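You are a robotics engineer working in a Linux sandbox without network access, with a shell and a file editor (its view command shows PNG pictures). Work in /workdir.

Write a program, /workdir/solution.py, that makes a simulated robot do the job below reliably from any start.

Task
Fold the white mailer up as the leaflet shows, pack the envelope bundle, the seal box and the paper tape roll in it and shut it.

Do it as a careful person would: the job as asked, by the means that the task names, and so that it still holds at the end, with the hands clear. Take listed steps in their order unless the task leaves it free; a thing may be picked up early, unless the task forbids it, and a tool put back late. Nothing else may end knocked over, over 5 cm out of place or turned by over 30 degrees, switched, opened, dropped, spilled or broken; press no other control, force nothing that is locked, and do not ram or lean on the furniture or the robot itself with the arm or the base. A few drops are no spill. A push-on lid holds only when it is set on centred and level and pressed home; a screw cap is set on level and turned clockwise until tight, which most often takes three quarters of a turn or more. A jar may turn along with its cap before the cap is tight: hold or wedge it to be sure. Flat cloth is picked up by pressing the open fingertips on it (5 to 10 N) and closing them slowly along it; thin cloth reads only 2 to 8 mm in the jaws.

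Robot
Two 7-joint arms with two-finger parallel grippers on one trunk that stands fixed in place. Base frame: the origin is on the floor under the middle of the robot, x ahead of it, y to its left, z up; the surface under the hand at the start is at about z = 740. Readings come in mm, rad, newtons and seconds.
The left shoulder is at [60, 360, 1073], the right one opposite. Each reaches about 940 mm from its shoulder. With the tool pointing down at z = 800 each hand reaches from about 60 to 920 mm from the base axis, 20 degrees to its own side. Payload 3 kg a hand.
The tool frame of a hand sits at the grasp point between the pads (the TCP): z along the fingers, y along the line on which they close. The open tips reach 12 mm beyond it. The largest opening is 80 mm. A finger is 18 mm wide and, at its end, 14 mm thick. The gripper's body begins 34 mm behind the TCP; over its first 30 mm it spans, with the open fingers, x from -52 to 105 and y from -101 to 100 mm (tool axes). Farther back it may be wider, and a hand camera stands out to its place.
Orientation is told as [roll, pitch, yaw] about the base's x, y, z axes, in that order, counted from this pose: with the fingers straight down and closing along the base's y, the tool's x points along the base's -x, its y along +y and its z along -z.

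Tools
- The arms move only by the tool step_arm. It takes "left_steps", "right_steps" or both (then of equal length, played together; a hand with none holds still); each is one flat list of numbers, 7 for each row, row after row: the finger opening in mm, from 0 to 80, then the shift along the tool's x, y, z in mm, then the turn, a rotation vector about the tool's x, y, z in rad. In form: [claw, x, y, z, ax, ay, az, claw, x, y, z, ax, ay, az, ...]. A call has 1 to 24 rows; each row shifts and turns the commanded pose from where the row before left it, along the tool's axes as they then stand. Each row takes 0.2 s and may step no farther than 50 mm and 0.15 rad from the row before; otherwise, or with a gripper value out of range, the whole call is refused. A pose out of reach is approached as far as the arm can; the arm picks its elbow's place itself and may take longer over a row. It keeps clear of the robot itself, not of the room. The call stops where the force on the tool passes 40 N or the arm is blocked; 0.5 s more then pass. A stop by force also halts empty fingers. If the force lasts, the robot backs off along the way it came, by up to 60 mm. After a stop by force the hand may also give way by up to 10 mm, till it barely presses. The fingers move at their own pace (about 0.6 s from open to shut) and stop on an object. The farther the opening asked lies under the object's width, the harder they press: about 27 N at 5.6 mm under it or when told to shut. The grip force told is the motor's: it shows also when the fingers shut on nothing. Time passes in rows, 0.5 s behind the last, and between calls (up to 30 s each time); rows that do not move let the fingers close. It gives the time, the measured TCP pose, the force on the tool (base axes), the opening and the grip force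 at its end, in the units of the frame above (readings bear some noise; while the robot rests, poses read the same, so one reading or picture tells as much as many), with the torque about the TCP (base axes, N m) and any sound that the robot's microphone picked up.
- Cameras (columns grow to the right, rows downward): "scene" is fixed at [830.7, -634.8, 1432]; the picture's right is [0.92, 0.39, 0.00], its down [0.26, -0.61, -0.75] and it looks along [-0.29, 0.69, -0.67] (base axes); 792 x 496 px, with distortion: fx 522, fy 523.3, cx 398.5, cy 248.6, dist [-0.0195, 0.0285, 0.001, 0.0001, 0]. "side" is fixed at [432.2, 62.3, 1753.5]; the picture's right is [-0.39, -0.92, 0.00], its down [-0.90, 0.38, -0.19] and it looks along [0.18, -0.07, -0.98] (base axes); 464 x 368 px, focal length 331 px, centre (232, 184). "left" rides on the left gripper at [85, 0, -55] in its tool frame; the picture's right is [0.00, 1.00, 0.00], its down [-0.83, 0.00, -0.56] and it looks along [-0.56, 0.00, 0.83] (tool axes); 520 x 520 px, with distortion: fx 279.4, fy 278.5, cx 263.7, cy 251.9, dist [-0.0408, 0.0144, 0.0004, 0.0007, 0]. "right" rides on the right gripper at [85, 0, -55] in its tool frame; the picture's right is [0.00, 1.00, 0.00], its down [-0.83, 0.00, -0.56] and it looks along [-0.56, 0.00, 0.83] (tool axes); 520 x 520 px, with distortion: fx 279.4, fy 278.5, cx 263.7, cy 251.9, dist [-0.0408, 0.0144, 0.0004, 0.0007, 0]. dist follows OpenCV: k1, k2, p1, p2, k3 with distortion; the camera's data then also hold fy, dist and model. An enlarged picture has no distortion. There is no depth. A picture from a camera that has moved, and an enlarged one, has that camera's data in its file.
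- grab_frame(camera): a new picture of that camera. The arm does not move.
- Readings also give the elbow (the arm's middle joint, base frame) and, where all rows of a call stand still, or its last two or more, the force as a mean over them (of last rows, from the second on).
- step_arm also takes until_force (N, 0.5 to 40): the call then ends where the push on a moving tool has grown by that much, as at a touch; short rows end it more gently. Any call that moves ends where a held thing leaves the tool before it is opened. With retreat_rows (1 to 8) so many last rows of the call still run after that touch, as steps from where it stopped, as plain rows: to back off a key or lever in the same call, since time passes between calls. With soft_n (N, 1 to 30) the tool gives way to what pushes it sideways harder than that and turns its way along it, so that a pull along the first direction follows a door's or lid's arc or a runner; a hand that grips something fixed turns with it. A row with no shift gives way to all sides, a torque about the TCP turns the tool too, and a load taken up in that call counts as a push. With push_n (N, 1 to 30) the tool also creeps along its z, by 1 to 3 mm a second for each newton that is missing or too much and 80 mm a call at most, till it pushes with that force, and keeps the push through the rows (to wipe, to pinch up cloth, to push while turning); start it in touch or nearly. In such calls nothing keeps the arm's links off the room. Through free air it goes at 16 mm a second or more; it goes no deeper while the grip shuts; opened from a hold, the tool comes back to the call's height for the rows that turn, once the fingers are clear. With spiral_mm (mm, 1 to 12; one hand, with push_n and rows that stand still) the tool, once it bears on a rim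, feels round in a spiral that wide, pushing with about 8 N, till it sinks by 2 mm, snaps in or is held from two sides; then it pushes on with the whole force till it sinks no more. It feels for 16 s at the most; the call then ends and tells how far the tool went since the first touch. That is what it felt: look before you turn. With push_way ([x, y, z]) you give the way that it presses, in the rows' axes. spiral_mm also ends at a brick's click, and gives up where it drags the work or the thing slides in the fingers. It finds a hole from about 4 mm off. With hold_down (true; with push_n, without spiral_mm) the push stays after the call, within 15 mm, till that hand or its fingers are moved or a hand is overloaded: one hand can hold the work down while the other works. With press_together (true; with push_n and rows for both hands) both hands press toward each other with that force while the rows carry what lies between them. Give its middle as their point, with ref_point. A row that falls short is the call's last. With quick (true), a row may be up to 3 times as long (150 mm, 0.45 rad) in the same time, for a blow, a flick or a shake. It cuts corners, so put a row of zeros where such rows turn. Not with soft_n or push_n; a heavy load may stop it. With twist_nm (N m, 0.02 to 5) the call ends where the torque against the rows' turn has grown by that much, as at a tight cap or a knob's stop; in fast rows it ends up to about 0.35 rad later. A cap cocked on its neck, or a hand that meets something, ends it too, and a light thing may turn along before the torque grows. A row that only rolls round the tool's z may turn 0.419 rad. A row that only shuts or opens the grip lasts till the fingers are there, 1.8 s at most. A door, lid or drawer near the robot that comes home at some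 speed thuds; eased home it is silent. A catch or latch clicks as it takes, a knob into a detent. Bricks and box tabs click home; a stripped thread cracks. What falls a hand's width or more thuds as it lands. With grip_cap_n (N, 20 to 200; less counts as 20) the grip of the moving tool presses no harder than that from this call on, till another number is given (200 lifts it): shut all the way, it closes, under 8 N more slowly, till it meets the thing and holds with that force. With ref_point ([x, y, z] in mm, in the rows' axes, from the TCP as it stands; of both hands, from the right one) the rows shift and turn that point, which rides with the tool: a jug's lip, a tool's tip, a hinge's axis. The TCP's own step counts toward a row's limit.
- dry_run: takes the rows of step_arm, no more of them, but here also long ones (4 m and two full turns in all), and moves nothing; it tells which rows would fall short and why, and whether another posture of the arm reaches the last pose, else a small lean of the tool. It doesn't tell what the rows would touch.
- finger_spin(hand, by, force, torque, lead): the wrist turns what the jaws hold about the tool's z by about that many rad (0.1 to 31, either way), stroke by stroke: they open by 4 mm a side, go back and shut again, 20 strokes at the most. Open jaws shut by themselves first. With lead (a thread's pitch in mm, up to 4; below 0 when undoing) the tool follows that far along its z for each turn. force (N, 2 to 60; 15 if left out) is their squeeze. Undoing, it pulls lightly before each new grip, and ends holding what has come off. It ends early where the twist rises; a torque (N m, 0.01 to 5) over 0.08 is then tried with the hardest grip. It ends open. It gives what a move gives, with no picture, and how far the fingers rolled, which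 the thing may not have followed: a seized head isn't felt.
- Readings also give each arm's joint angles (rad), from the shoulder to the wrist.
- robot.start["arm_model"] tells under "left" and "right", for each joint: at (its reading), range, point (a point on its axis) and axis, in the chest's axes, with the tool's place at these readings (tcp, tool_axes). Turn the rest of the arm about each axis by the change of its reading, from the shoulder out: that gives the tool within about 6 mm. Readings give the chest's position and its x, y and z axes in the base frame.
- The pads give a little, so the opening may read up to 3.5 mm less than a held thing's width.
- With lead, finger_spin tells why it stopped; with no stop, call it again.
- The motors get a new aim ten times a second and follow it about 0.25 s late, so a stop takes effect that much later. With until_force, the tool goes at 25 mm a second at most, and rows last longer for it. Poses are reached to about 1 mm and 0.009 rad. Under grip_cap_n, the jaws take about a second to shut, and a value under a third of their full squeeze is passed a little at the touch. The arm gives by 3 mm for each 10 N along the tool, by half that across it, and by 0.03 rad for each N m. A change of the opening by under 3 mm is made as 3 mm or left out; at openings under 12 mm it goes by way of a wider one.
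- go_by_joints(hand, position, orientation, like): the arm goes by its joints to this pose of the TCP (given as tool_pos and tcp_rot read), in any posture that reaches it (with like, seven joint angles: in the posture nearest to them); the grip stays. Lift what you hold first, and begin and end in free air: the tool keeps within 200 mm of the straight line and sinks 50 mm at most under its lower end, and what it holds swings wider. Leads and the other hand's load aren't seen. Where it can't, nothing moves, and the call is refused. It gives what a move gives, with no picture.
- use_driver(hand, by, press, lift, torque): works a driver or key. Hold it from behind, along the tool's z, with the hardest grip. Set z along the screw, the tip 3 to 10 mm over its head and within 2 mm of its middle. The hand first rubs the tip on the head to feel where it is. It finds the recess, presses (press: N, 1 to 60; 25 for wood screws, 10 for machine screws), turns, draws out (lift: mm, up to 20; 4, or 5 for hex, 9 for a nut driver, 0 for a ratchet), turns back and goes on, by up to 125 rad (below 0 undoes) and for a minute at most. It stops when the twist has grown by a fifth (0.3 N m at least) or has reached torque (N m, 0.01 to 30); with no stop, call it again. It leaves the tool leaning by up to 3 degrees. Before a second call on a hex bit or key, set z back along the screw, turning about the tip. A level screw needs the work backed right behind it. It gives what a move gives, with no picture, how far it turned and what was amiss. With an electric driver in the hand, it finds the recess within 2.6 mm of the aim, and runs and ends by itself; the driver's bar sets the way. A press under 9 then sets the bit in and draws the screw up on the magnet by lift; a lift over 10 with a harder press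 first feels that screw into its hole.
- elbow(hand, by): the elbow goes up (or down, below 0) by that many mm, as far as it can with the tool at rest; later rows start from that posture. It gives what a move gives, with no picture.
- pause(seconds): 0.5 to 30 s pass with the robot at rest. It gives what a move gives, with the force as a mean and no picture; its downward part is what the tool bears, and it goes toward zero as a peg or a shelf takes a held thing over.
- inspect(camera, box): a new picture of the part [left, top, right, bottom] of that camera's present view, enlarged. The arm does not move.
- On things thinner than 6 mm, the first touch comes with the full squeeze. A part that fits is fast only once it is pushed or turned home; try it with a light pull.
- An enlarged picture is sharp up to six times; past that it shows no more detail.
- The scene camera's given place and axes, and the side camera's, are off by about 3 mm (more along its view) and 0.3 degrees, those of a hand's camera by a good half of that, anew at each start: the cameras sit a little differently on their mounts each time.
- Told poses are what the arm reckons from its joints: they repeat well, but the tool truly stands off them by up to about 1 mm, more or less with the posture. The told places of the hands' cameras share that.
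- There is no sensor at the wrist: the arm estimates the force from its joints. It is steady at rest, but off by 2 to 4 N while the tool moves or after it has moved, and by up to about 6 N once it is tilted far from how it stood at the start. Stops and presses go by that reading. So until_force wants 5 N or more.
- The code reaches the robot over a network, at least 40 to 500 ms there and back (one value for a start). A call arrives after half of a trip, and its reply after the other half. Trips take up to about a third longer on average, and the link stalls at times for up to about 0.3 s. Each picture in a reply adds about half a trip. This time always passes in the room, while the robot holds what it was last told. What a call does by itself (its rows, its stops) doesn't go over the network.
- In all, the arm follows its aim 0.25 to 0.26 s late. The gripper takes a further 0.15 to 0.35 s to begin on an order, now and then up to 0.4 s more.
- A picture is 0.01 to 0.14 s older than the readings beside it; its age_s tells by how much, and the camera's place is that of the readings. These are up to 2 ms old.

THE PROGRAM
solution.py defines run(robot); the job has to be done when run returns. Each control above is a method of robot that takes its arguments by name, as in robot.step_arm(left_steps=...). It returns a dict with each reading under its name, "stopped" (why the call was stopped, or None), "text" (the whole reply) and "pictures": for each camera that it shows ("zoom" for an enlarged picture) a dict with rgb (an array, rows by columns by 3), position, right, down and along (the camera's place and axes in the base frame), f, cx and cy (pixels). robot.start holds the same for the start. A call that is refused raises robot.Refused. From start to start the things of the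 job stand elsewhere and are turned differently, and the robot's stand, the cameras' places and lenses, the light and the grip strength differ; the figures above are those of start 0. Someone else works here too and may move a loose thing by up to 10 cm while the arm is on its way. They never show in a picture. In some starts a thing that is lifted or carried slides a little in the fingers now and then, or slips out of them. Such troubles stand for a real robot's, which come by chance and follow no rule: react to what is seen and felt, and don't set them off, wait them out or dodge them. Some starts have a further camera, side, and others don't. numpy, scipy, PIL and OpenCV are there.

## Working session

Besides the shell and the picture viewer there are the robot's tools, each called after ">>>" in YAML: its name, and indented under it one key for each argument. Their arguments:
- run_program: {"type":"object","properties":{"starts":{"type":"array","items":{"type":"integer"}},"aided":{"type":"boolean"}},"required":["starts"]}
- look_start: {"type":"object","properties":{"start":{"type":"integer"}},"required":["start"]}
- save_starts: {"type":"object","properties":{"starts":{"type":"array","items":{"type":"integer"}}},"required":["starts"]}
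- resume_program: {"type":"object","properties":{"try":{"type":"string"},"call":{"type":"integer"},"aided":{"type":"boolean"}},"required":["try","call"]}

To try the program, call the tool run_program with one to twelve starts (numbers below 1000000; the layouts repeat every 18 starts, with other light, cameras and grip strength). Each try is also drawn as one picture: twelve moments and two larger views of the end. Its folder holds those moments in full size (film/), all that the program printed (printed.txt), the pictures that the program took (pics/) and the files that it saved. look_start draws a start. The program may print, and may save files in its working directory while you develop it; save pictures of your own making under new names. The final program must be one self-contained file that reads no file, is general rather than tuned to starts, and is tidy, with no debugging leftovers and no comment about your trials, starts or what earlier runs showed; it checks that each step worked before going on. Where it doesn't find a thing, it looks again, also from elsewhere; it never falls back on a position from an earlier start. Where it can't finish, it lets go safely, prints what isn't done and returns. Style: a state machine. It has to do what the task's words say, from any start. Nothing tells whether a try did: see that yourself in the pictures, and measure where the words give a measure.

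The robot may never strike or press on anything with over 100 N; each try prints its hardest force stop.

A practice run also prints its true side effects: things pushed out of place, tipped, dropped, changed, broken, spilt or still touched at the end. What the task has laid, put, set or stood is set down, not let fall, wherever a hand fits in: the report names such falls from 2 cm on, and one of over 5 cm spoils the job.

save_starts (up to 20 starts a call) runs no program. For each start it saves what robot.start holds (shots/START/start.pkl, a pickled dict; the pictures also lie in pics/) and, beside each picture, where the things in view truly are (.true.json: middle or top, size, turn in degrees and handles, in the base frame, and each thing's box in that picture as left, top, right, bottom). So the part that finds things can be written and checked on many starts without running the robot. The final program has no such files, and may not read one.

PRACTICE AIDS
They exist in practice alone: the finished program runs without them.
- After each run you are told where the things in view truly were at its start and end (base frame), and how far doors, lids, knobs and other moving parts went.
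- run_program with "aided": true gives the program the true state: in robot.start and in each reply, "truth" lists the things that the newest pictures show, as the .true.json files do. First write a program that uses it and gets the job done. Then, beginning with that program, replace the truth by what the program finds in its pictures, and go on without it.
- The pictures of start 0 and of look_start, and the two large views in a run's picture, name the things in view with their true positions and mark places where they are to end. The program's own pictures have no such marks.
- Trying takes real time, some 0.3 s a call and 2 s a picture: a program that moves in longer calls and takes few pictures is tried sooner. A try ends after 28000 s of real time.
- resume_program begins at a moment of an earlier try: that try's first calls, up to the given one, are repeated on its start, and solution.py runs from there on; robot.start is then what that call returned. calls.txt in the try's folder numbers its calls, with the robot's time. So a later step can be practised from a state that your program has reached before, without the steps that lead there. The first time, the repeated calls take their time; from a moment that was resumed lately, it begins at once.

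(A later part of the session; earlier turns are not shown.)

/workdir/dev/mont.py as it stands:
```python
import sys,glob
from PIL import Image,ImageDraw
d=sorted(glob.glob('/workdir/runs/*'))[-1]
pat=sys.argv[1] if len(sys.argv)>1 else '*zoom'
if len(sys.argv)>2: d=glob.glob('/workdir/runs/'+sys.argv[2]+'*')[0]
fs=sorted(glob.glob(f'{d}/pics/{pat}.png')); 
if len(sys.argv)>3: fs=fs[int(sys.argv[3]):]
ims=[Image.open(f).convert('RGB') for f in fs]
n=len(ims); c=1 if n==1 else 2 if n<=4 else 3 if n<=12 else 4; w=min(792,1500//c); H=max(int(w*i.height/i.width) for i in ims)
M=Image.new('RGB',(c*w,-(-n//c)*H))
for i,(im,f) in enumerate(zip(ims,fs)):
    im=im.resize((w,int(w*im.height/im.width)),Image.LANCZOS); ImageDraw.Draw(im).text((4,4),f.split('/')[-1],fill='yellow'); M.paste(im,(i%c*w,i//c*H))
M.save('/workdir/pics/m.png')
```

```bash
cd /workdir && dev/S 120 170 | grep -v "pick:" | awk 'NR%1==0' | tail -62;  python3 dev/mont.py '*zoom' 043 -1
```

```text
[8] 419s bring:625 L[547 209 788]F[0 0 0]o55 | ([560.0, -1.0, 741.0], -90.0, 0) l=6  
[9] 422s bring:626 L[547  -2 834]F[1 1 0]o55 | ([560.0, -1.0, 741.0], -90.0, 0) l=6  
[10] 424s lay:630 L[557  -2 776]F[2 1 0]o55 | ([560.0, -1.0, 741.0], -90.0, 0) l=6  
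[11] 425s lay:631 L[557  -2 775]F[1 1 0]o66 | ([560.0, -1.0, 741.0], -90.0, 0) l=6  
[12] 426s lay:632 L[544  -1 845]F[ 1  1 -1]o66 | ([560.0, -1.0, 741.0], -90.0, 0) l=6  
{'name': 'envelope bundle', 'centre': [562.0, -2.0, 751.0], 'size': [56.0, 87.0, 17.0], 'yaw': -90.0, 'tilt': 0, 'foot_top_z': [743.0, 760.0]}
[14] 430s  L[480 248 940]F[0 0 0]o80 | ([560.0, -1.0, 741.0], -90.0, 0) l=6  
[15] 431s  L[481 250 940]F[0 0 0]o80 | ([560.0, -1.0, 741.0], -90.0, 0) l=6  
[21] 443s bring:625 L[547 209 788]F[1 1 0]o39 | ([560.0, -1.0, 741.0], -90.0, 0) l=6  
[22] 444s bring:625 L[548 209 787]F[0 1 0]o39 | ([560.0, -1.0, 741.0], -90.0, 0) l=6  
[23] 447s bring:626 L[549  -1 834]F[2 2 0]o39 | ([560.0, -1.0, 741.0], -90.0, 0) l=6  
[24] 449s lay:630 L[564  -2 780]F[0 0 0]o39 | ([561.0, -1.0, 741.0], -90.0, 0) l=6  
[25] 450s lay:631 L[564  -2 781]F[1 2 0]o50 | ([563.0, 0.0, 741.0], -90.0, 0) l=6  
[26] 451s lay:632 L[546  -1 845]F[ 0  1 -1]o50 | ([563.0, 0.0, 741.0], -90.0, 0) l=6  
{'name': 'seal box', 'centre': [563.0, -1.0, 768.0], 'size': [40.0, 52.0, 16.0], 'yaw': 90.0, 'tilt': 0, 'foot_top_z': [760.0, 776.0]}
[28] 455s  L[480 249 940]F[ 1  0 -1]o80 | ([563.0, 0.0, 741.0], -90.0, 0) l=6  
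[29] 456s  L[480 249 940]F[1 0 0]o80 | ([563.0, 0.0, 741.0], -90.0, 0) l=6  
[35] 467s bring:625 R[ 550 -210  788]F[-3  2  0]o44 | ([563.0, 0.0, 741.0], -90.0, 0) l=6  
[36] 468s bring:625 R[ 550 -210  788]F[-2  2  1]o44 | ([563.0, 0.0, 741.0], -90.0, 0) l=6  
[37] 470s bring:626 R[551   0 834]F[-2  2  0]o44 | ([563.0, 0.0, 741.0], -90.0, 0) l=6  
[38] 472s lay:630 R[562   0 797]F[-4  3  0]o44 | ([563.0, 0.0, 741.0], -90.0, 0) l=6  
[39] 474s lay:631 R[562   0 797]F[-3  2  0]o56 | ([563.0, 0.0, 741.0], -90.0, 0) l=6  
[40] 475s lay:632 R[548   0 845]F[-3  3 -1]o56 | ([563.0, 0.0, 741.0], -90.0, 0) l=6  
{'name': 'paper tape roll', 'centre': [554.0, 1.0, 784.0], 'size': [46.0, 46.0, 16.0], 'yaw': 25.0, 'tilt': 0, 'foot_top_z': [776.0, 792.0]}
[42] 478s  R[ 484 -250  941]F[-3  4  0]o80 | ([563.0, 0.0, 741.0], -90.0, 0)  
[43] 479s  R[ 483 -249  939]F[-2  3  1]o80 | ([563.0, 0.0, 741.0], -90.0, 0)  
[45] 484s pinch_front:462 L[488  40 834]F[1 1 0]o50 | ([563.0, 0.0, 741.0], -90.0, 0) l=6  
[46] 485s pinch_front:462 L[488  40 833]F[1 0 1]o50 | ([563.0, 0.0, 741.0], -90.0, 0) l=6  
[47] 488s pinch_front:463 L[510  40 786]F[2 0 0]o20 | ([564.0, 0.0, 741.0], -90.0, 0) l=6  
[48] 489s pinch_front:464 L[510  40 786]F[0 0 0]o3 | ([562.0, 0.0, 742.0], -90.0, 0) l=6  
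[49] 494s fold_wing:570 R[ 661 -163  858]F[-1  4  3]o34 | ([563.0, 0.0, 742.0], -90.0, 0) l=6  
[50] 495s fold_wing:570 R[ 660 -164  858]F[-2  4  3]o34 | ([563.0, 0.0, 742.0], -90.0, 0) l=6  
[51] 496s fold_wing:571 R[ 659 -121  857]F[-3  1  4]o34 | ([563.0, 0.0, 742.0], -90.0, 0) l=6  
[52] 502s fold_wing:572 R[603 -73 857]F[-3 -1  2]o25 | ([564.0, 1.0, 742.0], -89.0, 0) l=5 rlw=120  
[53] 504s fold_wing:572 R[610 -60 858]F[-3  0  2]o9 | ([563.0, 2.0, 742.0], -89.0, 0) l=5 rlw=169  
[54] 508s fold_wing:573  | ([563.0, 2.0, 742.0], -89.0, 0) l=5 rlw=169  
[55] 510s fold_wing:574 R[ 606 -125  858]F[-2  4  2]o46 | ([563.0, 0.0, 742.0], -90.0, 0) rlw=98  
[56] 514s  R[ 504 -282  939]F[-1  3  0]o80 | ([563.0, 0.0, 742.0], -90.0, 0) l=6  
[57] 515s  R[ 503 -280  940]F[-1  0  0]o80 | ([563.0, 0.0, 742.0], -90.0, 0) l=6  
[58] 517s let_go_front:469 L[510  40 786]F[1 1 0]o50 | ([563.0, 1.0, 741.0], -90.0, 0) l=6  
[59] 518s let_go_front:470 L[489  40 833]F[2 2 0]o50 | ([563.0, 1.0, 741.0], -90.0, 0) l=6 rlw=97  
[60] 522s  L[503 280 940]F[ 0  0 -1]o80 | ([563.0, 1.0, 741.0], -90.0, 0) rlw=97  
[61] 523s  L[504 280 940]F[ 0  0 -1]o80 | ([563.0, 1.0, 741.0], -90.0, 0) rlw=97  
[63] 527s pinch_front:462 R[487 -38 834]F[-2  2  2]o50 | ([563.0, 1.0, 741.0], -90.0, 0) l=6 rlw=97  
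[64] 528s pinch_front:462 R[489 -39 833]F[-3  2  1]o50 | ([563.0, 1.0, 741.0], -90.0, 0) l=6 rlw=97  
[65] 530s pinch_front:463 R[510 -39 786]F[-3  1 -2]o20 | ([563.0, 1.0, 741.0], -90.0, 0) l=6 rlw=97  
[66] 532s pinch_front:464 R[511 -39 786]F[-3  1 -2]o3 | ([563.0, 1.0, 742.0], -90.0, 0) l=6 rlw=97  
[67] 536s fold_wing:570 L[661 166 857]F[-1  1  0]o34 | ([562.0, 1.0, 742.0], -90.0, 0) l=6 rlw=97  
[68] 537s fold_wing:570 L[662 165 857]F[-1  1 -2]o34 | ([562.0, 1.0, 742.0], -90.0, 0) l=6 rlw=97  
[69] 538s fold_wing:571 L[660 122 858]F[-2  1 -1]o34 | ([562.0, 0.0, 742.0], -90.0, 0) l=6 rlw=97  
[70] 544s fold_wing:572 L[604  72 858]F[-2  4  0]o26 | ([564.0, 0.0, 742.0], -91.0, 0) llw=124 l=4  
[71] 546s fold_wing:572 L[611  60 858]F[-2  2 -1]o8 | ([563.0, 0.0, 742.0], -91.0, 0) llw=170 l=4  
[72] 550s fold_wing:573  | ([563.0, 0.0, 742.0], -91.0, 0) llw=170 l=4  
[73] 552s fold_wing:574 L[608 125 858]F[-1  0 -2]o46 | ([563.0, 1.0, 742.0], -90.0, 0) llw=98 rlw=97  
[74] 556s  L[504 282 940]F[1 0 1]o80 | ([563.0, 1.0, 742.0], -90.0, 0) l=6 rlw=97  
[75] 557s  L[503 281 940]F[1 0 0]o80 | ([563.0, 1.0, 742.0], -90.0, 0) l=6 rlw=97  
[76] 559s let_go_front:469 R[511 -39 786]F[-3  1  0]o50 | ([563.0, 1.0, 741.0], -90.0, 0) l=6 rlw=97  
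[77] 560s let_go_front:470 R[488 -39 833]F[1 3 0]o50 | ([563.0, 1.0, 741.0], -90.0, 0) llw=98 l=6 rlw=97  
[78] 564s  R[ 503 -278  940]F[-3  3  0]o80 | ([563.0, 1.0, 741.0], -90.0, 0) llw=98 rlw=97  
[79] 565s  R[ 503 -279  940]F[-3  3  0]o80 | ([563.0, 1.0, 741.0], -90.0, 0) llw=98 rlw=97  
[83] 567s   | ([563.0, 1.0, 741.0], -90.0, 0) llw=98 rlw=97  
281 567.1 s pause
```

```bash
cd /workdir && ls && ls src dev && cat src/a_base.py src/b_model.py
```

```text
dev
pics
runs
shots
solution.py
src
start0
summ.py
dev:
L
S
c1.py
c2.py
c3.py
c4.py
c5.py
cam.py
chk.py
e1.py
e10.py
e11.py
e12.py
e13.py
e14.py
e15.py
e16.py
e17.py
e18.py
e2.py
e20.py
e21.py
e22.py
e23.py
e24.py
e25.py
e26.py
e27.py
e28.py
e29.py
e3.py
e30.py
e4.py
e5.py
e6.py
e7.py
e8.py
e9.py
geo.py
lib.py
map.py
mk.sh
mk2.sh
mont.py
o1.py
o2.py
ops.py
piv.py

src:
a_base.py
b_model.py
d_ops.py
z_dev.py
"""Fold the white mailer, pack the three things in it and shut it."""
import re
from collections import namedtuple

import cv2
import numpy as np
from scipy.spatial.transform import Rotation

EX, EY, EZ = np.eye(3)
HANDS = ('left', 'right')
TABLE = 740.0       # nominal height of the table top; the hands feel the exact one
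TIP = 11.5          # from the TCP to the end of a finger
FINGER = 13.5       # a fingertip's thickness; it is 2 * HALF wide
HALF = 9.0
DOWN = np.diag([-1.0, 1.0, -1.0])


class Trouble(Exception):
    """A step did not go as planned."""


# ---------------------------------------------------------------- geometry

def vec(*values):
    return np.array(values, float)


def cos(degrees):
    return np.cos(np.radians(degrees))


def sin(degrees):
    return np.sin(np.radians(degrees))


def wrap(degrees):
    return (degrees + 180) % 360 - 180


def rot(axis, degrees):
    return Rotation.from_rotvec(np.asarray(axis, float) * np.radians(degrees)).as_matrix()


def rotvec(R):
    return Rotation.from_matrix(R).as_rotvec()


def bearing(direction):
    return np.degrees(np.arctan2(direction[1], direction[0]))


def attitude(heading, lean=0.0, roll=0.0):
    """Tool axes: fingers down, the camera's side toward `heading`; the hand then leans that
    way by `lean`, and sideways by `roll` (toward the tool's +y)."""
    return rot(EZ, heading - 180) @ rot(EY, -lean) @ rot(EX, -roll) @ DOWN


class Pose(namedtuple('Pose', 'p R opening')):
    """Place and axes of a TCP, with the opening of the jaws."""

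    def shifted(self, by):
        return self._replace(p=self.p + by)

    def opened(self, opening):
        return self._replace(opening=opening)

    def toward(self, other, share):
        turn = Rotation.from_rotvec(rotvec(self.R.T @ other.R) * share).as_matrix()
        return Pose(self.p + (other.p - self.p) * share, self.R @ turn, other.opening)


class Frame:
    """A frame that lies on the table: u along its yaw, v to the left of that, z up."""

    def __init__(self, x, y, yaw):
        self.origin = vec(x, y, TABLE)
        self.yaw = yaw
        self.R = rot(EZ, yaw)

    def place(self, points):
        return np.asarray(points, float) @ self.R.T + self.origin

    def local(self, points):
        return (np.asarray(points, float) - self.origin) @ self.R

    def pose(self, point, R, opening, part=(0, 0, 0)):
        """The pose that puts `part` of the hand (tool axes) at `point` of this frame."""
        return Pose(self.place(vec(*point) - R @ vec(*part)), self.R @ R, opening)

    def toward(self, other, share):
        x, y, _ = self.origin + (other.origin - self.origin) * share
        return Frame(x, y, self.yaw + wrap(other.yaw - self.yaw) * share)


# ---------------------------------------------------------------- the arms

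class Arms:
    """Turns lists of poses into step_arm calls and keeps track of where the hands are told to be."""

    def __init__(self, robot):
        self.robot = robot
        self.reply = robot.start
        self.clicks = 0
        self.aim = {hand: self.measured(hand) for hand in HANDS}

    def call(self, name, **arguments):
        try:
            reply = getattr(self.robot, name)(**arguments)
        except self.robot.Refused as refusal:
            raise Trouble(f'{name} was refused: {refusal}')
        if 'left_tool_pos' in reply:
            self.reply = reply
        self.clicks += any('click' in line for line in reply['text'].splitlines() if line.startswith('heard'))
        return reply

    def measured(self, hand):
        R = Rotation.from_euler('xyz', self.reply[hand + '_tcp_rot']).as_matrix() @ DOWN
        return Pose(vec(*self.reply[hand + '_tool_pos']), R, float(np.clip(self.reply[hand + '_opening'], 0, 80)))

    def force(self, hand):
        return vec(*self.reply[hand + '_wrist_force'])

    def sync(self, hand):
        self.aim[hand] = self.measured(hand).opened(self.aim[hand].opening)

    def _rows(self, hand, way, step, turn):
        rows, last = [], self.aim[hand]
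        for pose in way:
            shift, angle = np.linalg.norm(pose.p - last.p), np.linalg.norm(rotvec(last.R.T @ pose.R))
            count = max(1, int(np.ceil(max(shift / step, angle / turn) - 1e-6)))
            rows += [last.toward(pose, (i + 1) / count) for i in range(count)]
            last = pose
        return rows

    def _steps(self, hand, rows):
        steps, last = [], self.aim[hand]
        for pose in rows:
            steps += [pose.opening, *last.R.T @ (pose.p - last.p), *rotvec(last.R.T @ pose.R)]
            last = pose
        return [float(value) for value in steps]

    def play(self, ways, step=40.0, turn=0.14, **options):
        """Play the ways (hand -> poses) until a stop; returns its reason and the rows left over."""
        rows = {hand: self._rows(hand, way, step, turn) for hand, way in ways.items()}
        count = max(map(len, rows.values()))
        rows = {hand: way + way[-1:] * (count - len(way)) for hand, way in rows.items()}
        for first in range(0, count, 24):
            part = {hand: way[first:first + 24] for hand, way in rows.items()}
            reply = self.call('step_arm', **{hand + '_steps': self._steps(hand, part[hand]) for hand in part}, **options)
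            if reply['stopped']:
                found = re.search(r'row (\d+)', reply['stopped'])
                at = min(first + (int(found.group(1)) - 1 if found else 0), count - 1)
                for hand, way in rows.items():
                    self.aim[hand] = self.measured(hand).opened(way[at].opening)
                return reply['stopped'], {hand: way[at:] for hand, way in rows.items()}
            for hand in part:
                self.aim[hand] = part[hand][-1]
        return None, None

    def together(self, ways, step=40.0, turn=0.14, **options):
        """Play the ways to their end. One force stop is taken for a jolt; a second means an obstacle."""
        jolts = 0
        for _ in range(12):
            stop, ways = self.play(ways, step, turn, **options)
            if not stop:
                return
            jolts += 'left the tool' not in stop
            if jolts > 1:
                break
        raise Trouble('a hand is blocked')

    def move(self, hand, *way, **options):
        self.together({hand: list(way)}, **options)

    def settle(self, hands):
        """In free air: check that the hands got where they were sent, and reckon on from there."""
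        misses = [np.linalg.norm(self.measured(hand).p - self.aim[hand].p) for hand in hands]
        for hand in hands:
            self.sync(hand)
        if max(misses) > 15:
            raise Trouble('a place is out of reach')

    def heading(self, hand, R):
        """The camera's bearing, counted within the range that this wrist can roll through."""
        lowest = 95 if hand == 'right' else -95
        return (bearing(R[:, 0]) - lowest) % 360 + lowest

    def travel(self, goals, height=250.0):
        """Go up to `height` over the table, across, and down to the goals (hand -> pose)."""
        stages = [{}, {}, {}]
        for hand, goal in goals.items():
            start = self.aim[hand]
            top0, top1 = (pose.shifted(EZ * max(0, TABLE + height - pose.p[2])) for pose in (start, goal))
            h0, h1 = self.heading(hand, start.R), self.heading(hand, goal.R)
            level0, level1 = top0._replace(R=rot(EZ, -h0) @ start.R), top1._replace(R=rot(EZ, -h1) @ goal.R)
            across = []
            for share in (0.25, 0.5, 0.75, 1):
                pose = level0.toward(level1, share)
                across.append(pose._replace(R=rot(EZ, h0 + (h1 - h0) * share) @ pose.R))
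            for stage, way in zip(stages, ([top0], across, [goal])):
                stage[hand] = way
        ways = {hand: [] for hand in goals}
        for stage in stages:
            rows = {}
            for hand, way in stage.items():
                kept, self.aim[hand] = self.aim[hand], (ways[hand] or [self.aim[hand]])[-1]
                rows[hand] = self._rows(hand, way, 45.0, 0.14)
                self.aim[hand] = kept
            count = max(map(len, rows.values()))
            for hand in rows:
                ways[hand] += rows[hand] + rows[hand][-1:] * (count - len(rows[hand]))
        self.together({hand: way + way[-1:] * 3 for hand, way in ways.items()}, step=46.0, turn=0.145)
        self.settle(goals)
        self.together({hand: [goal] for hand, goal in goals.items()})

    def grip(self, hand, opening, **options):
        self.move(hand, self.aim[hand].opened(opening), **options)

    def wait(self, seconds):
        self.call('pause', seconds=seconds)

    def touch(self, hand, way, reach=12.0):
        """Feel along `way` until something is met; returns the pose of the touch, or None."""
        stop, _ = self.play({hand: [self.aim[hand].shifted(way * reach)]}, step=1.5, until_force=6)
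        if not stop:
            return None
        touched = self.aim[hand]
        self.play({hand: [touched.shifted(-way * 5)]})
        self.sync(hand)
        return touched

    def press(self, hand, newtons=23):
        """Press straight down with this hand and keep pressing."""
        for _ in range(4):
            pose = self.aim[hand]
            stop, _ = self.play({hand: [pose] * 3}, push_n=newtons, hold_down=True, push_way=[float(c) for c in -pose.R[2]])
            self.sync(hand)
            if not stop and self.force(hand)[2] > newtons / 2:
                return
        raise Trouble('the holding hand does not bear on the card')

    def lift_off(self, hand):
        """End a press."""
        clear = self.aim[hand].shifted(EZ * 40)
        for _ in range(2):
            stop, _ = self.play({hand: [clear]})
            self.sync(hand)
            if not stop:
                break


# ---------------------------------------------------------------- the mailer's measures (mm)

CARD = 2.3
HALF_LENGTH, HALF_DEPTH = 83.3, 51.5    # the floor, to its creases
FRONT_HEIGHT, BACK_HEIGHT = 63.5, 63.1
LID_CHAIN = 219.5                       # back wall, lid and tuck end to end
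SIDE_CHAIN = 131.2                      # outer wall, rim and inner wall end to end
SIDE_HALF = 53.0
EAR_TIP = 126.9
INNER, RIM = 76.5, 64.15                # where a finished side has the crease of its inner wall
WING_HINGE = 72.0
LID, TUCK = 99.6, 56.8

# `reach` is how far from its middle a thing is gripped, which keeps the hand away from the lid.
Thing = namedtuple('Thing', 'name width length height reach')
THINGS = (Thing('envelope bundle', 56, 87, 17, 14), Thing('seal box', 40, 52, 16, 6), Thing('paper tape roll', 46, 46, 16, 0))
```

```bash
cd /workdir && cat src/d_ops.py && cat src/z_dev.py && cat dev/mk2.sh dev/L dev/S
```

```text
# ---------------------------------------------------------------- hand work on the mailer
# Poses are given in the mailer's frame: origin in the middle of its floor, v toward the lid.
# Headings: FRONT and BACK are -v and +v; a side is +1 or -1 along u.

FRONT, BACK = -90, 90
LEAD = (-HALF, 0, TIP)      # the fingertips' lower edge that faces away from the camera
HEEL = (HALF, 0, TIP)       # the one on the camera's side


def side_heading(side):
    return 0 if side > 0 else 180


def floor_hold(box, v, heading, lean):
    return box.pose((0, v, CARD + 4), attitude(heading, lean), 80, HEEL)


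def side_hold(box, side):
    return box.pose((side * 180, 0, CARD + 4), attitude(side_heading(side), 18), 70, HEEL)


def wall_pinch(box, grip, opening, wall=89.0, over=0.0):
    """Astride the front wall at `grip`, a pair of u and the hand's lean away from the middle."""
    u, lean = grip
    tilt = rot(EX, 90 - wall)
    point = vec(u, -HALF_DEPTH, CARD / 2) + tilt @ vec(0, 0, 45 + over)
    return box.pose(point, tilt @ attitude(side_heading(u), lean), opening)


def end_grip(side):
    return side * 54, 20


def middle_grip(side):
    return side * 40, -12


def flap_push(box, u, way, length, angle, lean, lap=0.0, deep=11.0):
    """Behind a flap that is hinged on the floor's front (way -1) or back (+1) edge and stands at `angle`."""
    R = attitude(way * BACK, lean)
    along, outer = vec(0, way * cos(angle), sin(angle)), vec(0, way * sin(angle), -cos(angle))
    edge = vec(u, way * HALF_DEPTH, 0) + CARD / 2 * (EZ + outer) + (length - lap) * along
    return box.pose(edge + deep * (R[:, 2] if angle + lean < 90 else -along), R, 6, LEAD)


def side_push(box, side, u, v, z, opening, roll=0.0, pad=False):
    """The inner finger's lower edge (its pad's, with `pad`) at this place, the jaws closing along u."""
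    part = (0, side * (opening / 2 + (0 if pad else FINGER)), TIP)
    return box.pose((side * u, v, z), attitude(FRONT, 0, -side * roll), opening, part)


def ear_push(box, side, u, v, z, yaw, lean):
    return box.pose((side * u, v, z), attitude(FRONT + side * yaw, lean), 80, (0, side * (40 + FINGER / 2), TIP))


def on_tuck(lid, tuck, reach, off=0.0):
    """v and z of a point `reach` along the tuck and `off` outside it; the lid's angle counts from upright."""
    return (vec(HALF_DEPTH, BACK_HEIGHT + CARD / 2) + LID * vec(-sin(lid), cos(lid))
            + reach * vec(-sin(lid + tuck), cos(lid + tuck)) + off * vec(cos(lid + tuck), sin(lid + tuck)))


def lid_grip(box, side, place, roll, opening, ahead=0.0, tip=0.0):
    """The hand rolled toward the front; `place` is where its point `ahead` of the jaws' middle goes."""
    return box.pose((0, *place), attitude(side_heading(side), 0, side * roll), opening, (0, side * ahead, tip))


# The way of the inner fingertip round an ear's crease: u, v, z, yaw and lean of the hand.
FRONT_EAR_WAY = [(112, -84, 36, 0, 0), (113, -62, 36, 0, 0), (112, -46, 36, 0, 0), (108, -33, 36, 0, 0),
                 (99, -24, 36, 0, 0), (86, -20, 36, 0, 0), (72, -20, 36, 0, 0), (61, -24, 36, 0, 0),
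                 (56, -27, 36, 0, 0)]
BACK_EAR_WAY = [(124, 84, 35, 62, 37), (121, 70, 35, 60, 37), (118, 57, 37, 50, 35), (116, 44, 37, 35, 35),
                (110, 31, 38, 18, 34), (99, 22, 39, 5, 32), (84, 18, 39, 0, 31), (68, 19, 39, 0, 30),
                (58, 25, 39, 0, 30), (54, 28, 39, 0, 30)]


class Folder:
    """The movements that fold the mailer. Each is told where the mailer lies."""

    def __init__(self, arms):
        self.arms = arms

    def feel_table(self, hand, pose):
        """`pose` has the fingertips on the nominal table; returns how much higher the real one is."""
        self.arms.move(hand, pose.shifted(EZ * 6), step=20)
        touched = self.arms.touch(hand, -EZ, 14)
        if touched is None or abs(touched.p[2] - pose.p[2]) > 5:
            raise Trouble('the table is not where it should be')
        return touched.p[2] - pose.p[2]

    # Sliding the flat blank: a fingertip in each of two opposite inside corners of its outline.

    def corner(self, box, corner, gap, z=0.0):
        R = attitude(180)
        clear = [HALF * abs(axis @ R[:, 0]) + FINGER * abs(axis @ R[:, 1]) + gap for axis in box.R.T[:2]]
        point = vec(corner[0] * (EAR_TIP + clear[0]), corner[1] * (SIDE_HALF + clear[1]), z + TIP)
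        return Pose(box.place(point), R, 0)

    def slide(self, box, goal, corners):
        arms = self.arms
        arms.travel({hand: self.corner(box, corners[hand], 7, 25) for hand in HANDS}, 120)
        level = {hand: self.feel_table(hand, self.corner(box, corners[hand], 7)) + 0.5 for hand in HANDS}

        def both(frames, gap, up=0.0):
            return {hand: [self.corner(f, corners[hand], gap, level[hand] + up) for f in frames] for hand in HANDS}

        arms.together(both([box], 7))
        arms.together(both([box], 0.8), step=2)
        count = 2 + int(np.linalg.norm(goal.origin - box.origin) / 8 + abs(wrap(goal.yaw - box.yaw)) / 3)
        arms.together(both([box.toward(goal, share) for share in np.linspace(0, 1, count)], 0.8))
        arms.together(both([goal], 5), step=3)
        arms.together(both([goal], 5, 40))

    # A flat flap is started by friction: a fingertip presses on its cut edge and carries it up a little.

    def start_flap(self, hand, at, length, lap, top=32):
        """`at(distance from the hinge, height)` gives the pose. Leaves the fingertip on the table, before the edge."""
        level = self.feel_table(hand, at(length + 9, 0)) + 0.2

        def arc(angle, lap):
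            return at((length - lap) * cos(angle), level + (length - lap) * sin(angle))

        self.arms.move(hand, arc(0, -9), arc(0, lap(0)), step=4)
        self.arms.move(hand, *[arc(angle, lap(angle)) for angle in np.linspace(0, top, 13)[1:]])
        self.arms.move(hand, arc(top, -12), arc(top / 2, -16), arc(2, -14), step=15)
        return level

    def start_lid(self, box, holder, hand):
        def at(distance, height):
            return box.pose((0, HALF_DEPTH + distance, height), attitude(BACK), 30, LEAD)

        self.arms.travel({holder: floor_hold(box, -10, FRONT, 0), hand: at(LID_CHAIN + 9, 25)}, 120)
        self.arms.press(holder)
        self.start_flap(hand, at, LID_CHAIN, lambda angle: 6)
        self.arms.lift_off(holder)

    def start_front(self, box, holder, hand, side):
        def at(distance, height):
            return box.pose((side * 36, -HALF_DEPTH - distance, height), attitude(FRONT), 6, LEAD)

        self.arms.travel({holder: floor_hold(box, 32, BACK, 12), hand: at(FRONT_HEIGHT + 9, 25)}, 100)
        self.arms.press(holder)
        self.start_flap(hand, at, FRONT_HEIGHT, lambda angle: 5.5, 45)
        self.arms.lift_off(holder)

    def raise_back(self, box, holder, hand, side):
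        """Carry the lid over by its tuck, then crease the back wall far beyond upright so that it stays up."""
        arms, u = self.arms, side * 30

        def tuck(angle):
            lean, lap = np.interp(angle, (25, 70), (0, 38)), np.interp(angle, (3, 25, 60), (4, 3.5, 2))
            return flap_push(box, u, 1, LID_CHAIN, angle, lean, lap, 10)

        def wall(angle):
            return flap_push(box, u, 1, BACK_HEIGHT, angle, np.interp(angle, (92, 130), (38, 28)))

        def behind(v, z, lean=38):
            return box.pose((u, v, z), attitude(BACK, lean), 6, LEAD)

        outside = behind(HALF_DEPTH + LID_CHAIN + 11, 0, 0)
        arms.travel({holder: side_hold(box, side), hand: outside.shifted(EZ * 25)}, 100)
        level = self.feel_table(hand, outside) + 0.5
        arms.press(holder)
        arms.move(hand, outside.shifted(EZ * level), behind(HALF_DEPTH + LID_CHAIN - 4, level, 0), step=4)
        arms.move(hand, *map(tuck, np.linspace(4, 135, 46)))
        arms.wait(2)
        arms.move(hand, *map(tuck, np.linspace(130, 62, 10)), behind(150, 58), behind(85, 55))
        arms.move(hand, wall(92), step=8)
        arms.move(hand, *map(wall, np.linspace(95, 135, 8)), *map(wall, np.linspace(137, 156, 12)))
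        arms.wait(12)
        arms.move(hand, *map(wall, np.linspace(150, 92, 8)), behind(130, 55), behind(200, 70, 20))
        arms.lift_off(holder)

    def raise_front(self, box, holder, hand, side):
        arms, u = self.arms, side * 36

        def wall(angle):
            lean = np.interp(angle, (40, 90, 130), (0, 22, 33))
            return flap_push(box, u, -1, FRONT_HEIGHT, angle, lean, np.interp(angle, (16, 55), (4, 0)))

        outside = box.pose((u, -HALF_DEPTH - FRONT_HEIGHT - 11, 0), attitude(FRONT), 6, LEAD)
        arms.travel({holder: side_hold(box, side), hand: outside.shifted(EZ * 25)})
        level = self.feel_table(hand, outside) + 0.5
        arms.press(holder)
        arms.move(hand, outside.shifted(EZ * level), wall(16), step=4)
        arms.move(hand, *map(wall, np.linspace(19, 135, 27)), *map(wall, np.linspace(137, 146, 8)))
        arms.wait(12)
        arms.move(hand, *map(wall, np.linspace(140, 65, 8)))
        arms.lift_off(holder)

    def pinch_front(self, box, hand, grip):
        """Hold the mailer by its front wall. The hand's body also keeps the lid from nodding forward."""
        arms = self.arms
        arms.travel({hand: wall_pinch(box, grip, 50, 76, 50)})
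        arms.move(hand, wall_pinch(box, grip, 50, 76), wall_pinch(box, grip, 20), step=15, turn=0.06)
        arms.grip(hand, 0)
        if not 1 < arms.measured(hand).opening < 5:
            raise Trouble('the front wall is not between the fingers')

    def let_go_front(self, box, hand, grip):
        self.arms.grip(hand, 50)
        self.arms.move(hand, wall_pinch(box, grip, 50, 76), wall_pinch(box, grip, 50, 76, 50), turn=0.08)

    def carry(self, box, goal, hand, grip):
        frames = [box.toward(goal, share) for share in np.linspace(0, 1, 20)]
        self.arms.move(hand, *[wall_pinch(f, grip, 0).shifted(EZ * 2) for f in frames], wall_pinch(goal, grip, 0))

    def fold_ear(self, box, hand, side, way):
        """Crease an ear far inward, so that it springs back to a right angle."""
        poses = [ear_push(box, side, *point) for point in way]
        if way is BACK_EAR_WAY:
            approach = [ear_push(box, side, 165, v, *way[0][2:]) for v in (20, way[0][1])]
        else:
            approach = [poses[0].shifted(EZ * 45)]
        self.arms.travel({hand: approach[0]}, 130)
        self.arms.move(hand, *approach, poses[0], step=20)
        self.arms.move(hand, *poses, step=9, turn=0.12)
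        self.arms.wait(3)
        self.arms.move(hand, *poses[:3:-1], poses[4].shifted(box.R @ vec(0, -12 * (way is BACK_EAR_WAY), 45)), step=14)

    def start_side(self, box, hand, side):
        def at(distance, height):
            return side_push(box, side, HALF_LENGTH + distance, -34, height, 0)

        self.arms.travel({hand: at(SIDE_CHAIN + 9, 25)}, 130)
        return self.start_flap(hand, at, SIDE_CHAIN, lambda angle: 5 + angle / 10)

    def roll_side(self, box, hand, side, level):
        """Carry the side up by its tab and over the ears, until both its walls lie between the jaws."""
        arms = self.arms

        def at(u, z, opening=0, roll=0.0, pad=False):
            return side_push(box, side, u, -9, z, opening, roll, pad)

        def rising(angle):
            radius = np.interp(angle, (0, 90), (132, 126))
            return at(HALF_LENGTH + radius * cos(angle), max(level, radius * sin(angle) - 9), np.interp(angle, (45, 65), (0, 80)))

        def over(angle):
            radius = np.interp(angle, (90, 180), (53, 50))
            u = np.interp(angle, (90, 180), (84, 77)) + radius * cos(angle)
            return at(u, 65 + radius * sin(angle), 80, np.interp(angle, (110, 170), (0, 15)))

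        arms.move(hand, at(231, level + 0.5), step=20)
        arms.move(hand, at(216, level + 0.5), step=4)
        arms.move(hand, *map(rising, [*range(5, 46, 5), *np.linspace(47.5, 65, 8), *range(70, 91, 5)]))
        arms.move(hand, *map(over, range(95, 166, 5)))
        arms.move(hand, self.inner_wall(box, side, 178, 80), step=4)
        arms.move(hand, *[self.inner_wall(box, side, 180, opening) for opening in (72, 64, 56)],
                  *[self.inner_wall(box, side, angle) for angle in range(180, 271, 5)])

    def lock_side(self, box, hand, side):
        """Squeeze the double wall, then press its rim with the palm so that the tab enters its slot."""
        arms = self.arms

        def astride(z, opening, roll=1.5):
            return box.pose((side * 80.2, -9, z), attitude(FRONT, 0, -side * roll), opening)

        clicks = arms.clicks
        for z in (46, 49, 52):
            arms.move(hand, astride(z, 13), astride(z, 6), astride(z, 6))
            if arms.measured(hand).opening < 12:
                break
        else:
            raise Trouble('the inner wall does not come upright')
        arms.move(hand, astride(z, 12))
        for roll in (1.5, 3.5, 0):
            # Squeezed, the tab is over its slot; the hand slips down as the jaws ease off.
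            arms.move(hand, astride(35, 12, roll), astride(35, 6, roll), astride(35, 6, roll), step=4)
            arms.move(hand, astride(28, 6, roll), astride(28, 12, roll), astride(25, 12, roll), step=2.5)
            if arms.clicks > clicks:
                break
        arms.move(hand, astride(38, 12), *[astride(38, 60)] * 3)
        return arms.clicks > clicks

    def leave_side(self, box, hand, side):
        self.arms.move(hand, box.pose((side * 80, -20, 105), attitude(FRONT), 60))

    @staticmethod
    def inner_wall(box, side, angle, opening=None):
        """The inner finger on the inner wall, which points at `angle`; the outer one on the outer wall."""
        radius = np.interp(angle, (235, 270), (39, 30))     # rising, the finger helps the tab over the floor
        u = INNER + radius * cos(angle) - CARD / 2 * abs(sin(angle))
        z = RIM + radius * sin(angle) + CARD / 2 * abs(cos(angle))
        roll = np.interp(angle, (180, 235), (15, 0))
        return side_push(box, side, u, -9, z, opening or (85.2 - u) / cos(roll), roll, True)

    def fold_wing(self, box, hand, side):
        """From the side: sweep the wing round with one finger and squeeze it flat against the lid."""
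        arms, R = self.arms, attitude(side_heading(side), 70)

        def at(u, v, opening, pad=True):
            return box.pose((side * u, v, 122), R, opening, (-HALF, side * (opening / 2 + (0 if pad else FINGER)), TIP))

        def on_wing(angle):
            radius = 38 if angle < 90 else np.interp(angle, (90, 168), (24.5, 28))
            u = WING_HINGE + radius * cos(angle) + CARD / 2 * sin(angle)
            v = 51 - radius * sin(angle) + CARD / 2 * cos(angle)
            return at(u, v, 34 if angle < 90 else np.interp(angle, (90, 115, 150), (60.5, 54.5, 53)) - v, angle >= 90)

        outside = at(150, 68, 34, False)
        arms.travel({hand: outside}, 150)
        arms.move(hand, on_wing(-22), step=15)
        arms.move(hand, *map(on_wing, range(-12, 169, 6)), on_wing(168))
        arms.wait(3)
        arms.move(hand, *map(on_wing, range(156, 100, -12)), at(66, 22, 45), at(110, 22, 45), step=15)

    # The tuck and the lid are worked with the jaws closing along v and the camera away from the holder.

    def hold_rim(self, box, hand, side):
        """Two fingertips on the outer edge of a finished side, clear of the lid's way."""
        pose = box.pose((side * 78, 0, RIM + CARD / 2 + 7), attitude(side_heading(side), 40), 60, LEAD)
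        self.arms.travel({hand: pose}, 130)
        self.arms.press(hand, 14)

    def bend_tuck(self, box, hand, side, lid):
        """Pinch the tuck and tip it forward."""
        def pinched(lid, tuck, opening, reach=36.0):
            return lid_grip(box, side, on_tuck(lid, tuck, reach), lid + tuck, opening)

        arms = self.arms
        arms.travel({hand: pinched(lid, 0, 70, 80)}, 260)
        arms.move(hand, pinched(lid, 0, 70), step=20)
        arms.grip(hand, 0)
        if not 1 < arms.measured(hand).opening < 5:
            raise Trouble('the tuck is not between the fingers')
        arms.move(hand, *[pinched(lid + (-15 - lid) * share, 65 * share, 0) for share in np.linspace(0, 1, 14)])
        arms.wait(1)
        arms.move(hand, *[pinched(-8, 45, 0)], turn=0.08)
        arms.move(hand, pinched(-8, 45, 60), pinched(-8, 45, 60), pinched(-8, 45, 60, 90))


class Packer:
    """Carries the small things. The jaws close along the `u` of a thing's frame."""

    def __init__(self, arms):
        self.arms = arms

    @staticmethod
    def grasp(frame, thing, height, opening, v=0.0):
        return frame.pose((0, v - thing.reach, height + 7.5), attitude(FRONT, 8), opening, HEEL)

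    def pick(self, hand, thing, place):
        arms = self.arms
        arms.travel({hand: self.grasp(place, thing, 30, 80)}, 120)
        arms.move(hand, self.grasp(place, thing, 0, 80), step=15)
        arms.grip(hand, 0)
        arms.move(hand, self.grasp(place, thing, 28, 0), step=15)
        if abs(arms.measured(hand).opening - thing.width) > 5:
            raise Trouble(f'the {thing.name} is not in the jaws')

    def bring(self, hand, thing, box, side):
        """Low over the table to the mailer's side, then over its rim, in front of the lid."""
        def at(u, height):
            return self.grasp(box, thing, height, 0, thing.reach - 20).shifted(box.R[:, 0] * side * u)

        self.arms.travel({hand: at(210, 28)}, 45)
        self.arms.move(hand, at(135, 28), at(125, 74), at(0, 74), step=25)

    def lay(self, hand, thing, box, height):
        arms, v = self.arms, min(4.5, thing.reach - 3 - 0.22 * max(0, height - 15))
        arms.move(hand, self.grasp(box, thing, 62, 0, min(v, thing.reach - 15)), self.grasp(box, thing, max(height + 1, 15), 0, v), step=12)
        arms.grip(hand, thing.width + 10)
        arms.move(hand, self.grasp(box, thing, 85, thing.width + 10, thing.reach - 22), step=25)


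# ======== DEV
import builtins
np.set_printoptions(precision=1,suppress=True,linewidth=200)
_log=open('log.txt','w')
def log(*a): builtins.print(*a,file=_log,flush=True)
_call=Arms.call; _N=[0]; _CAM={}; VERB=[True]
def truth(r):
    return {t['name'].replace('white mailer ',''):t for t in r.get('truth',[])}
def abbr(n): return ('G' if 'gusset' in n else '')+''.join(w[0] for w in n.split())
def tline(r):
    T=truth(r); m=T.get('white mailer')
    return f"{m and (m['centre'],m['yaw'],m['tilt'])} "+' '.join(f"{abbr(n)}={t['now']:.0f}" for n,t in sorted(T.items()) if 'now' in t and abs(t['now'])>1.5)
def _dcall(self,name,**k):
    r=_call(self,name,**k); _N[0]+=1
    if 'left_tool_pos' in r and name in('step_arm','pause') and VERB[0]:
        import sys
        f=sys._getframe(1); names=[]
        while f:
            if type(f.f_locals.get('self')).__name__ not in('Arms','NoneType') and f.f_code.co_name not in('<lambda>','<dictcomp>','<listcomp>'): names.append(f'{f.f_code.co_name}:{f.f_lineno}')
            f=f.f_back
        hs=[h for h in HANDS if h+'_steps' in k]
        log(f"[{_N[0]}] {r['time_s']:.0f}s {names[0] if names else ''} "+' '.join(f"{h[0].upper()}{vec(*r[h+'_tool_pos']).round().astype(int)}F{vec(*r[h+'_wrist_force']).round().astype(int)}o{r[h+'_opening']:.0f}" for h in hs),'|',tline(r),('STOP '+r['stopped'][:110]) if r['stopped'] and 'as much as was asked' not in r['stopped'] else '',[l for l in r['text'].split('\n') if 'click' in l or 'thud' in l or 'sound' in l] or '')
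    return r
Arms.call=_dcall
def tbox(A):
    m=truth(A.reply)['white mailer']; return Frame(*m['centre'][:2],m['yaw'])
def look(A,p,w=130,cam='scene'):
    c=_CAM.get(cam) or A.call('grab_frame',camera=cam)['pictures'][cam]; _CAM[cam]=c; d=np.asarray(p)-c['position']; z=d@c['along']
    u,v=c['cx']+c['f']*d@c['right']/z,c['cy']+c['f']*d@c['down']/z; k=c['f']*w/z
    return A.call('inspect',camera=cam,box=[u-k,v-k*.63,u+k,v+k*.63])
#!/bin/sh
cd /workdir; cat src/[a-y]_*.py src/z_dev.py "$@" > solution.py; python3 -c "import ast;ast.parse(open('/workdir/solution.py').read())"
#!/bin/sh
d=$(ls -d /workdir/runs/* | tail -1); date; echo $d; cat $d/log.txt $d/printed.txt 2>/dev/null | tail -${1:-100}
#!/bin/sh
# short log: drop the finished side parts
/workdir/dev/L ${1:-90} | grep -v feel_table | sed -E 's/ (bw|fw|[lr]fe|[lr]be|[lr]iw|[lr]ow|[lr]wt)=(8[7-9]|9[0-2])\b//g' | cut -c1-${2:-220}; tail -1 $(ls -d /workdir/runs/* | tail -1)/calls.txt
```

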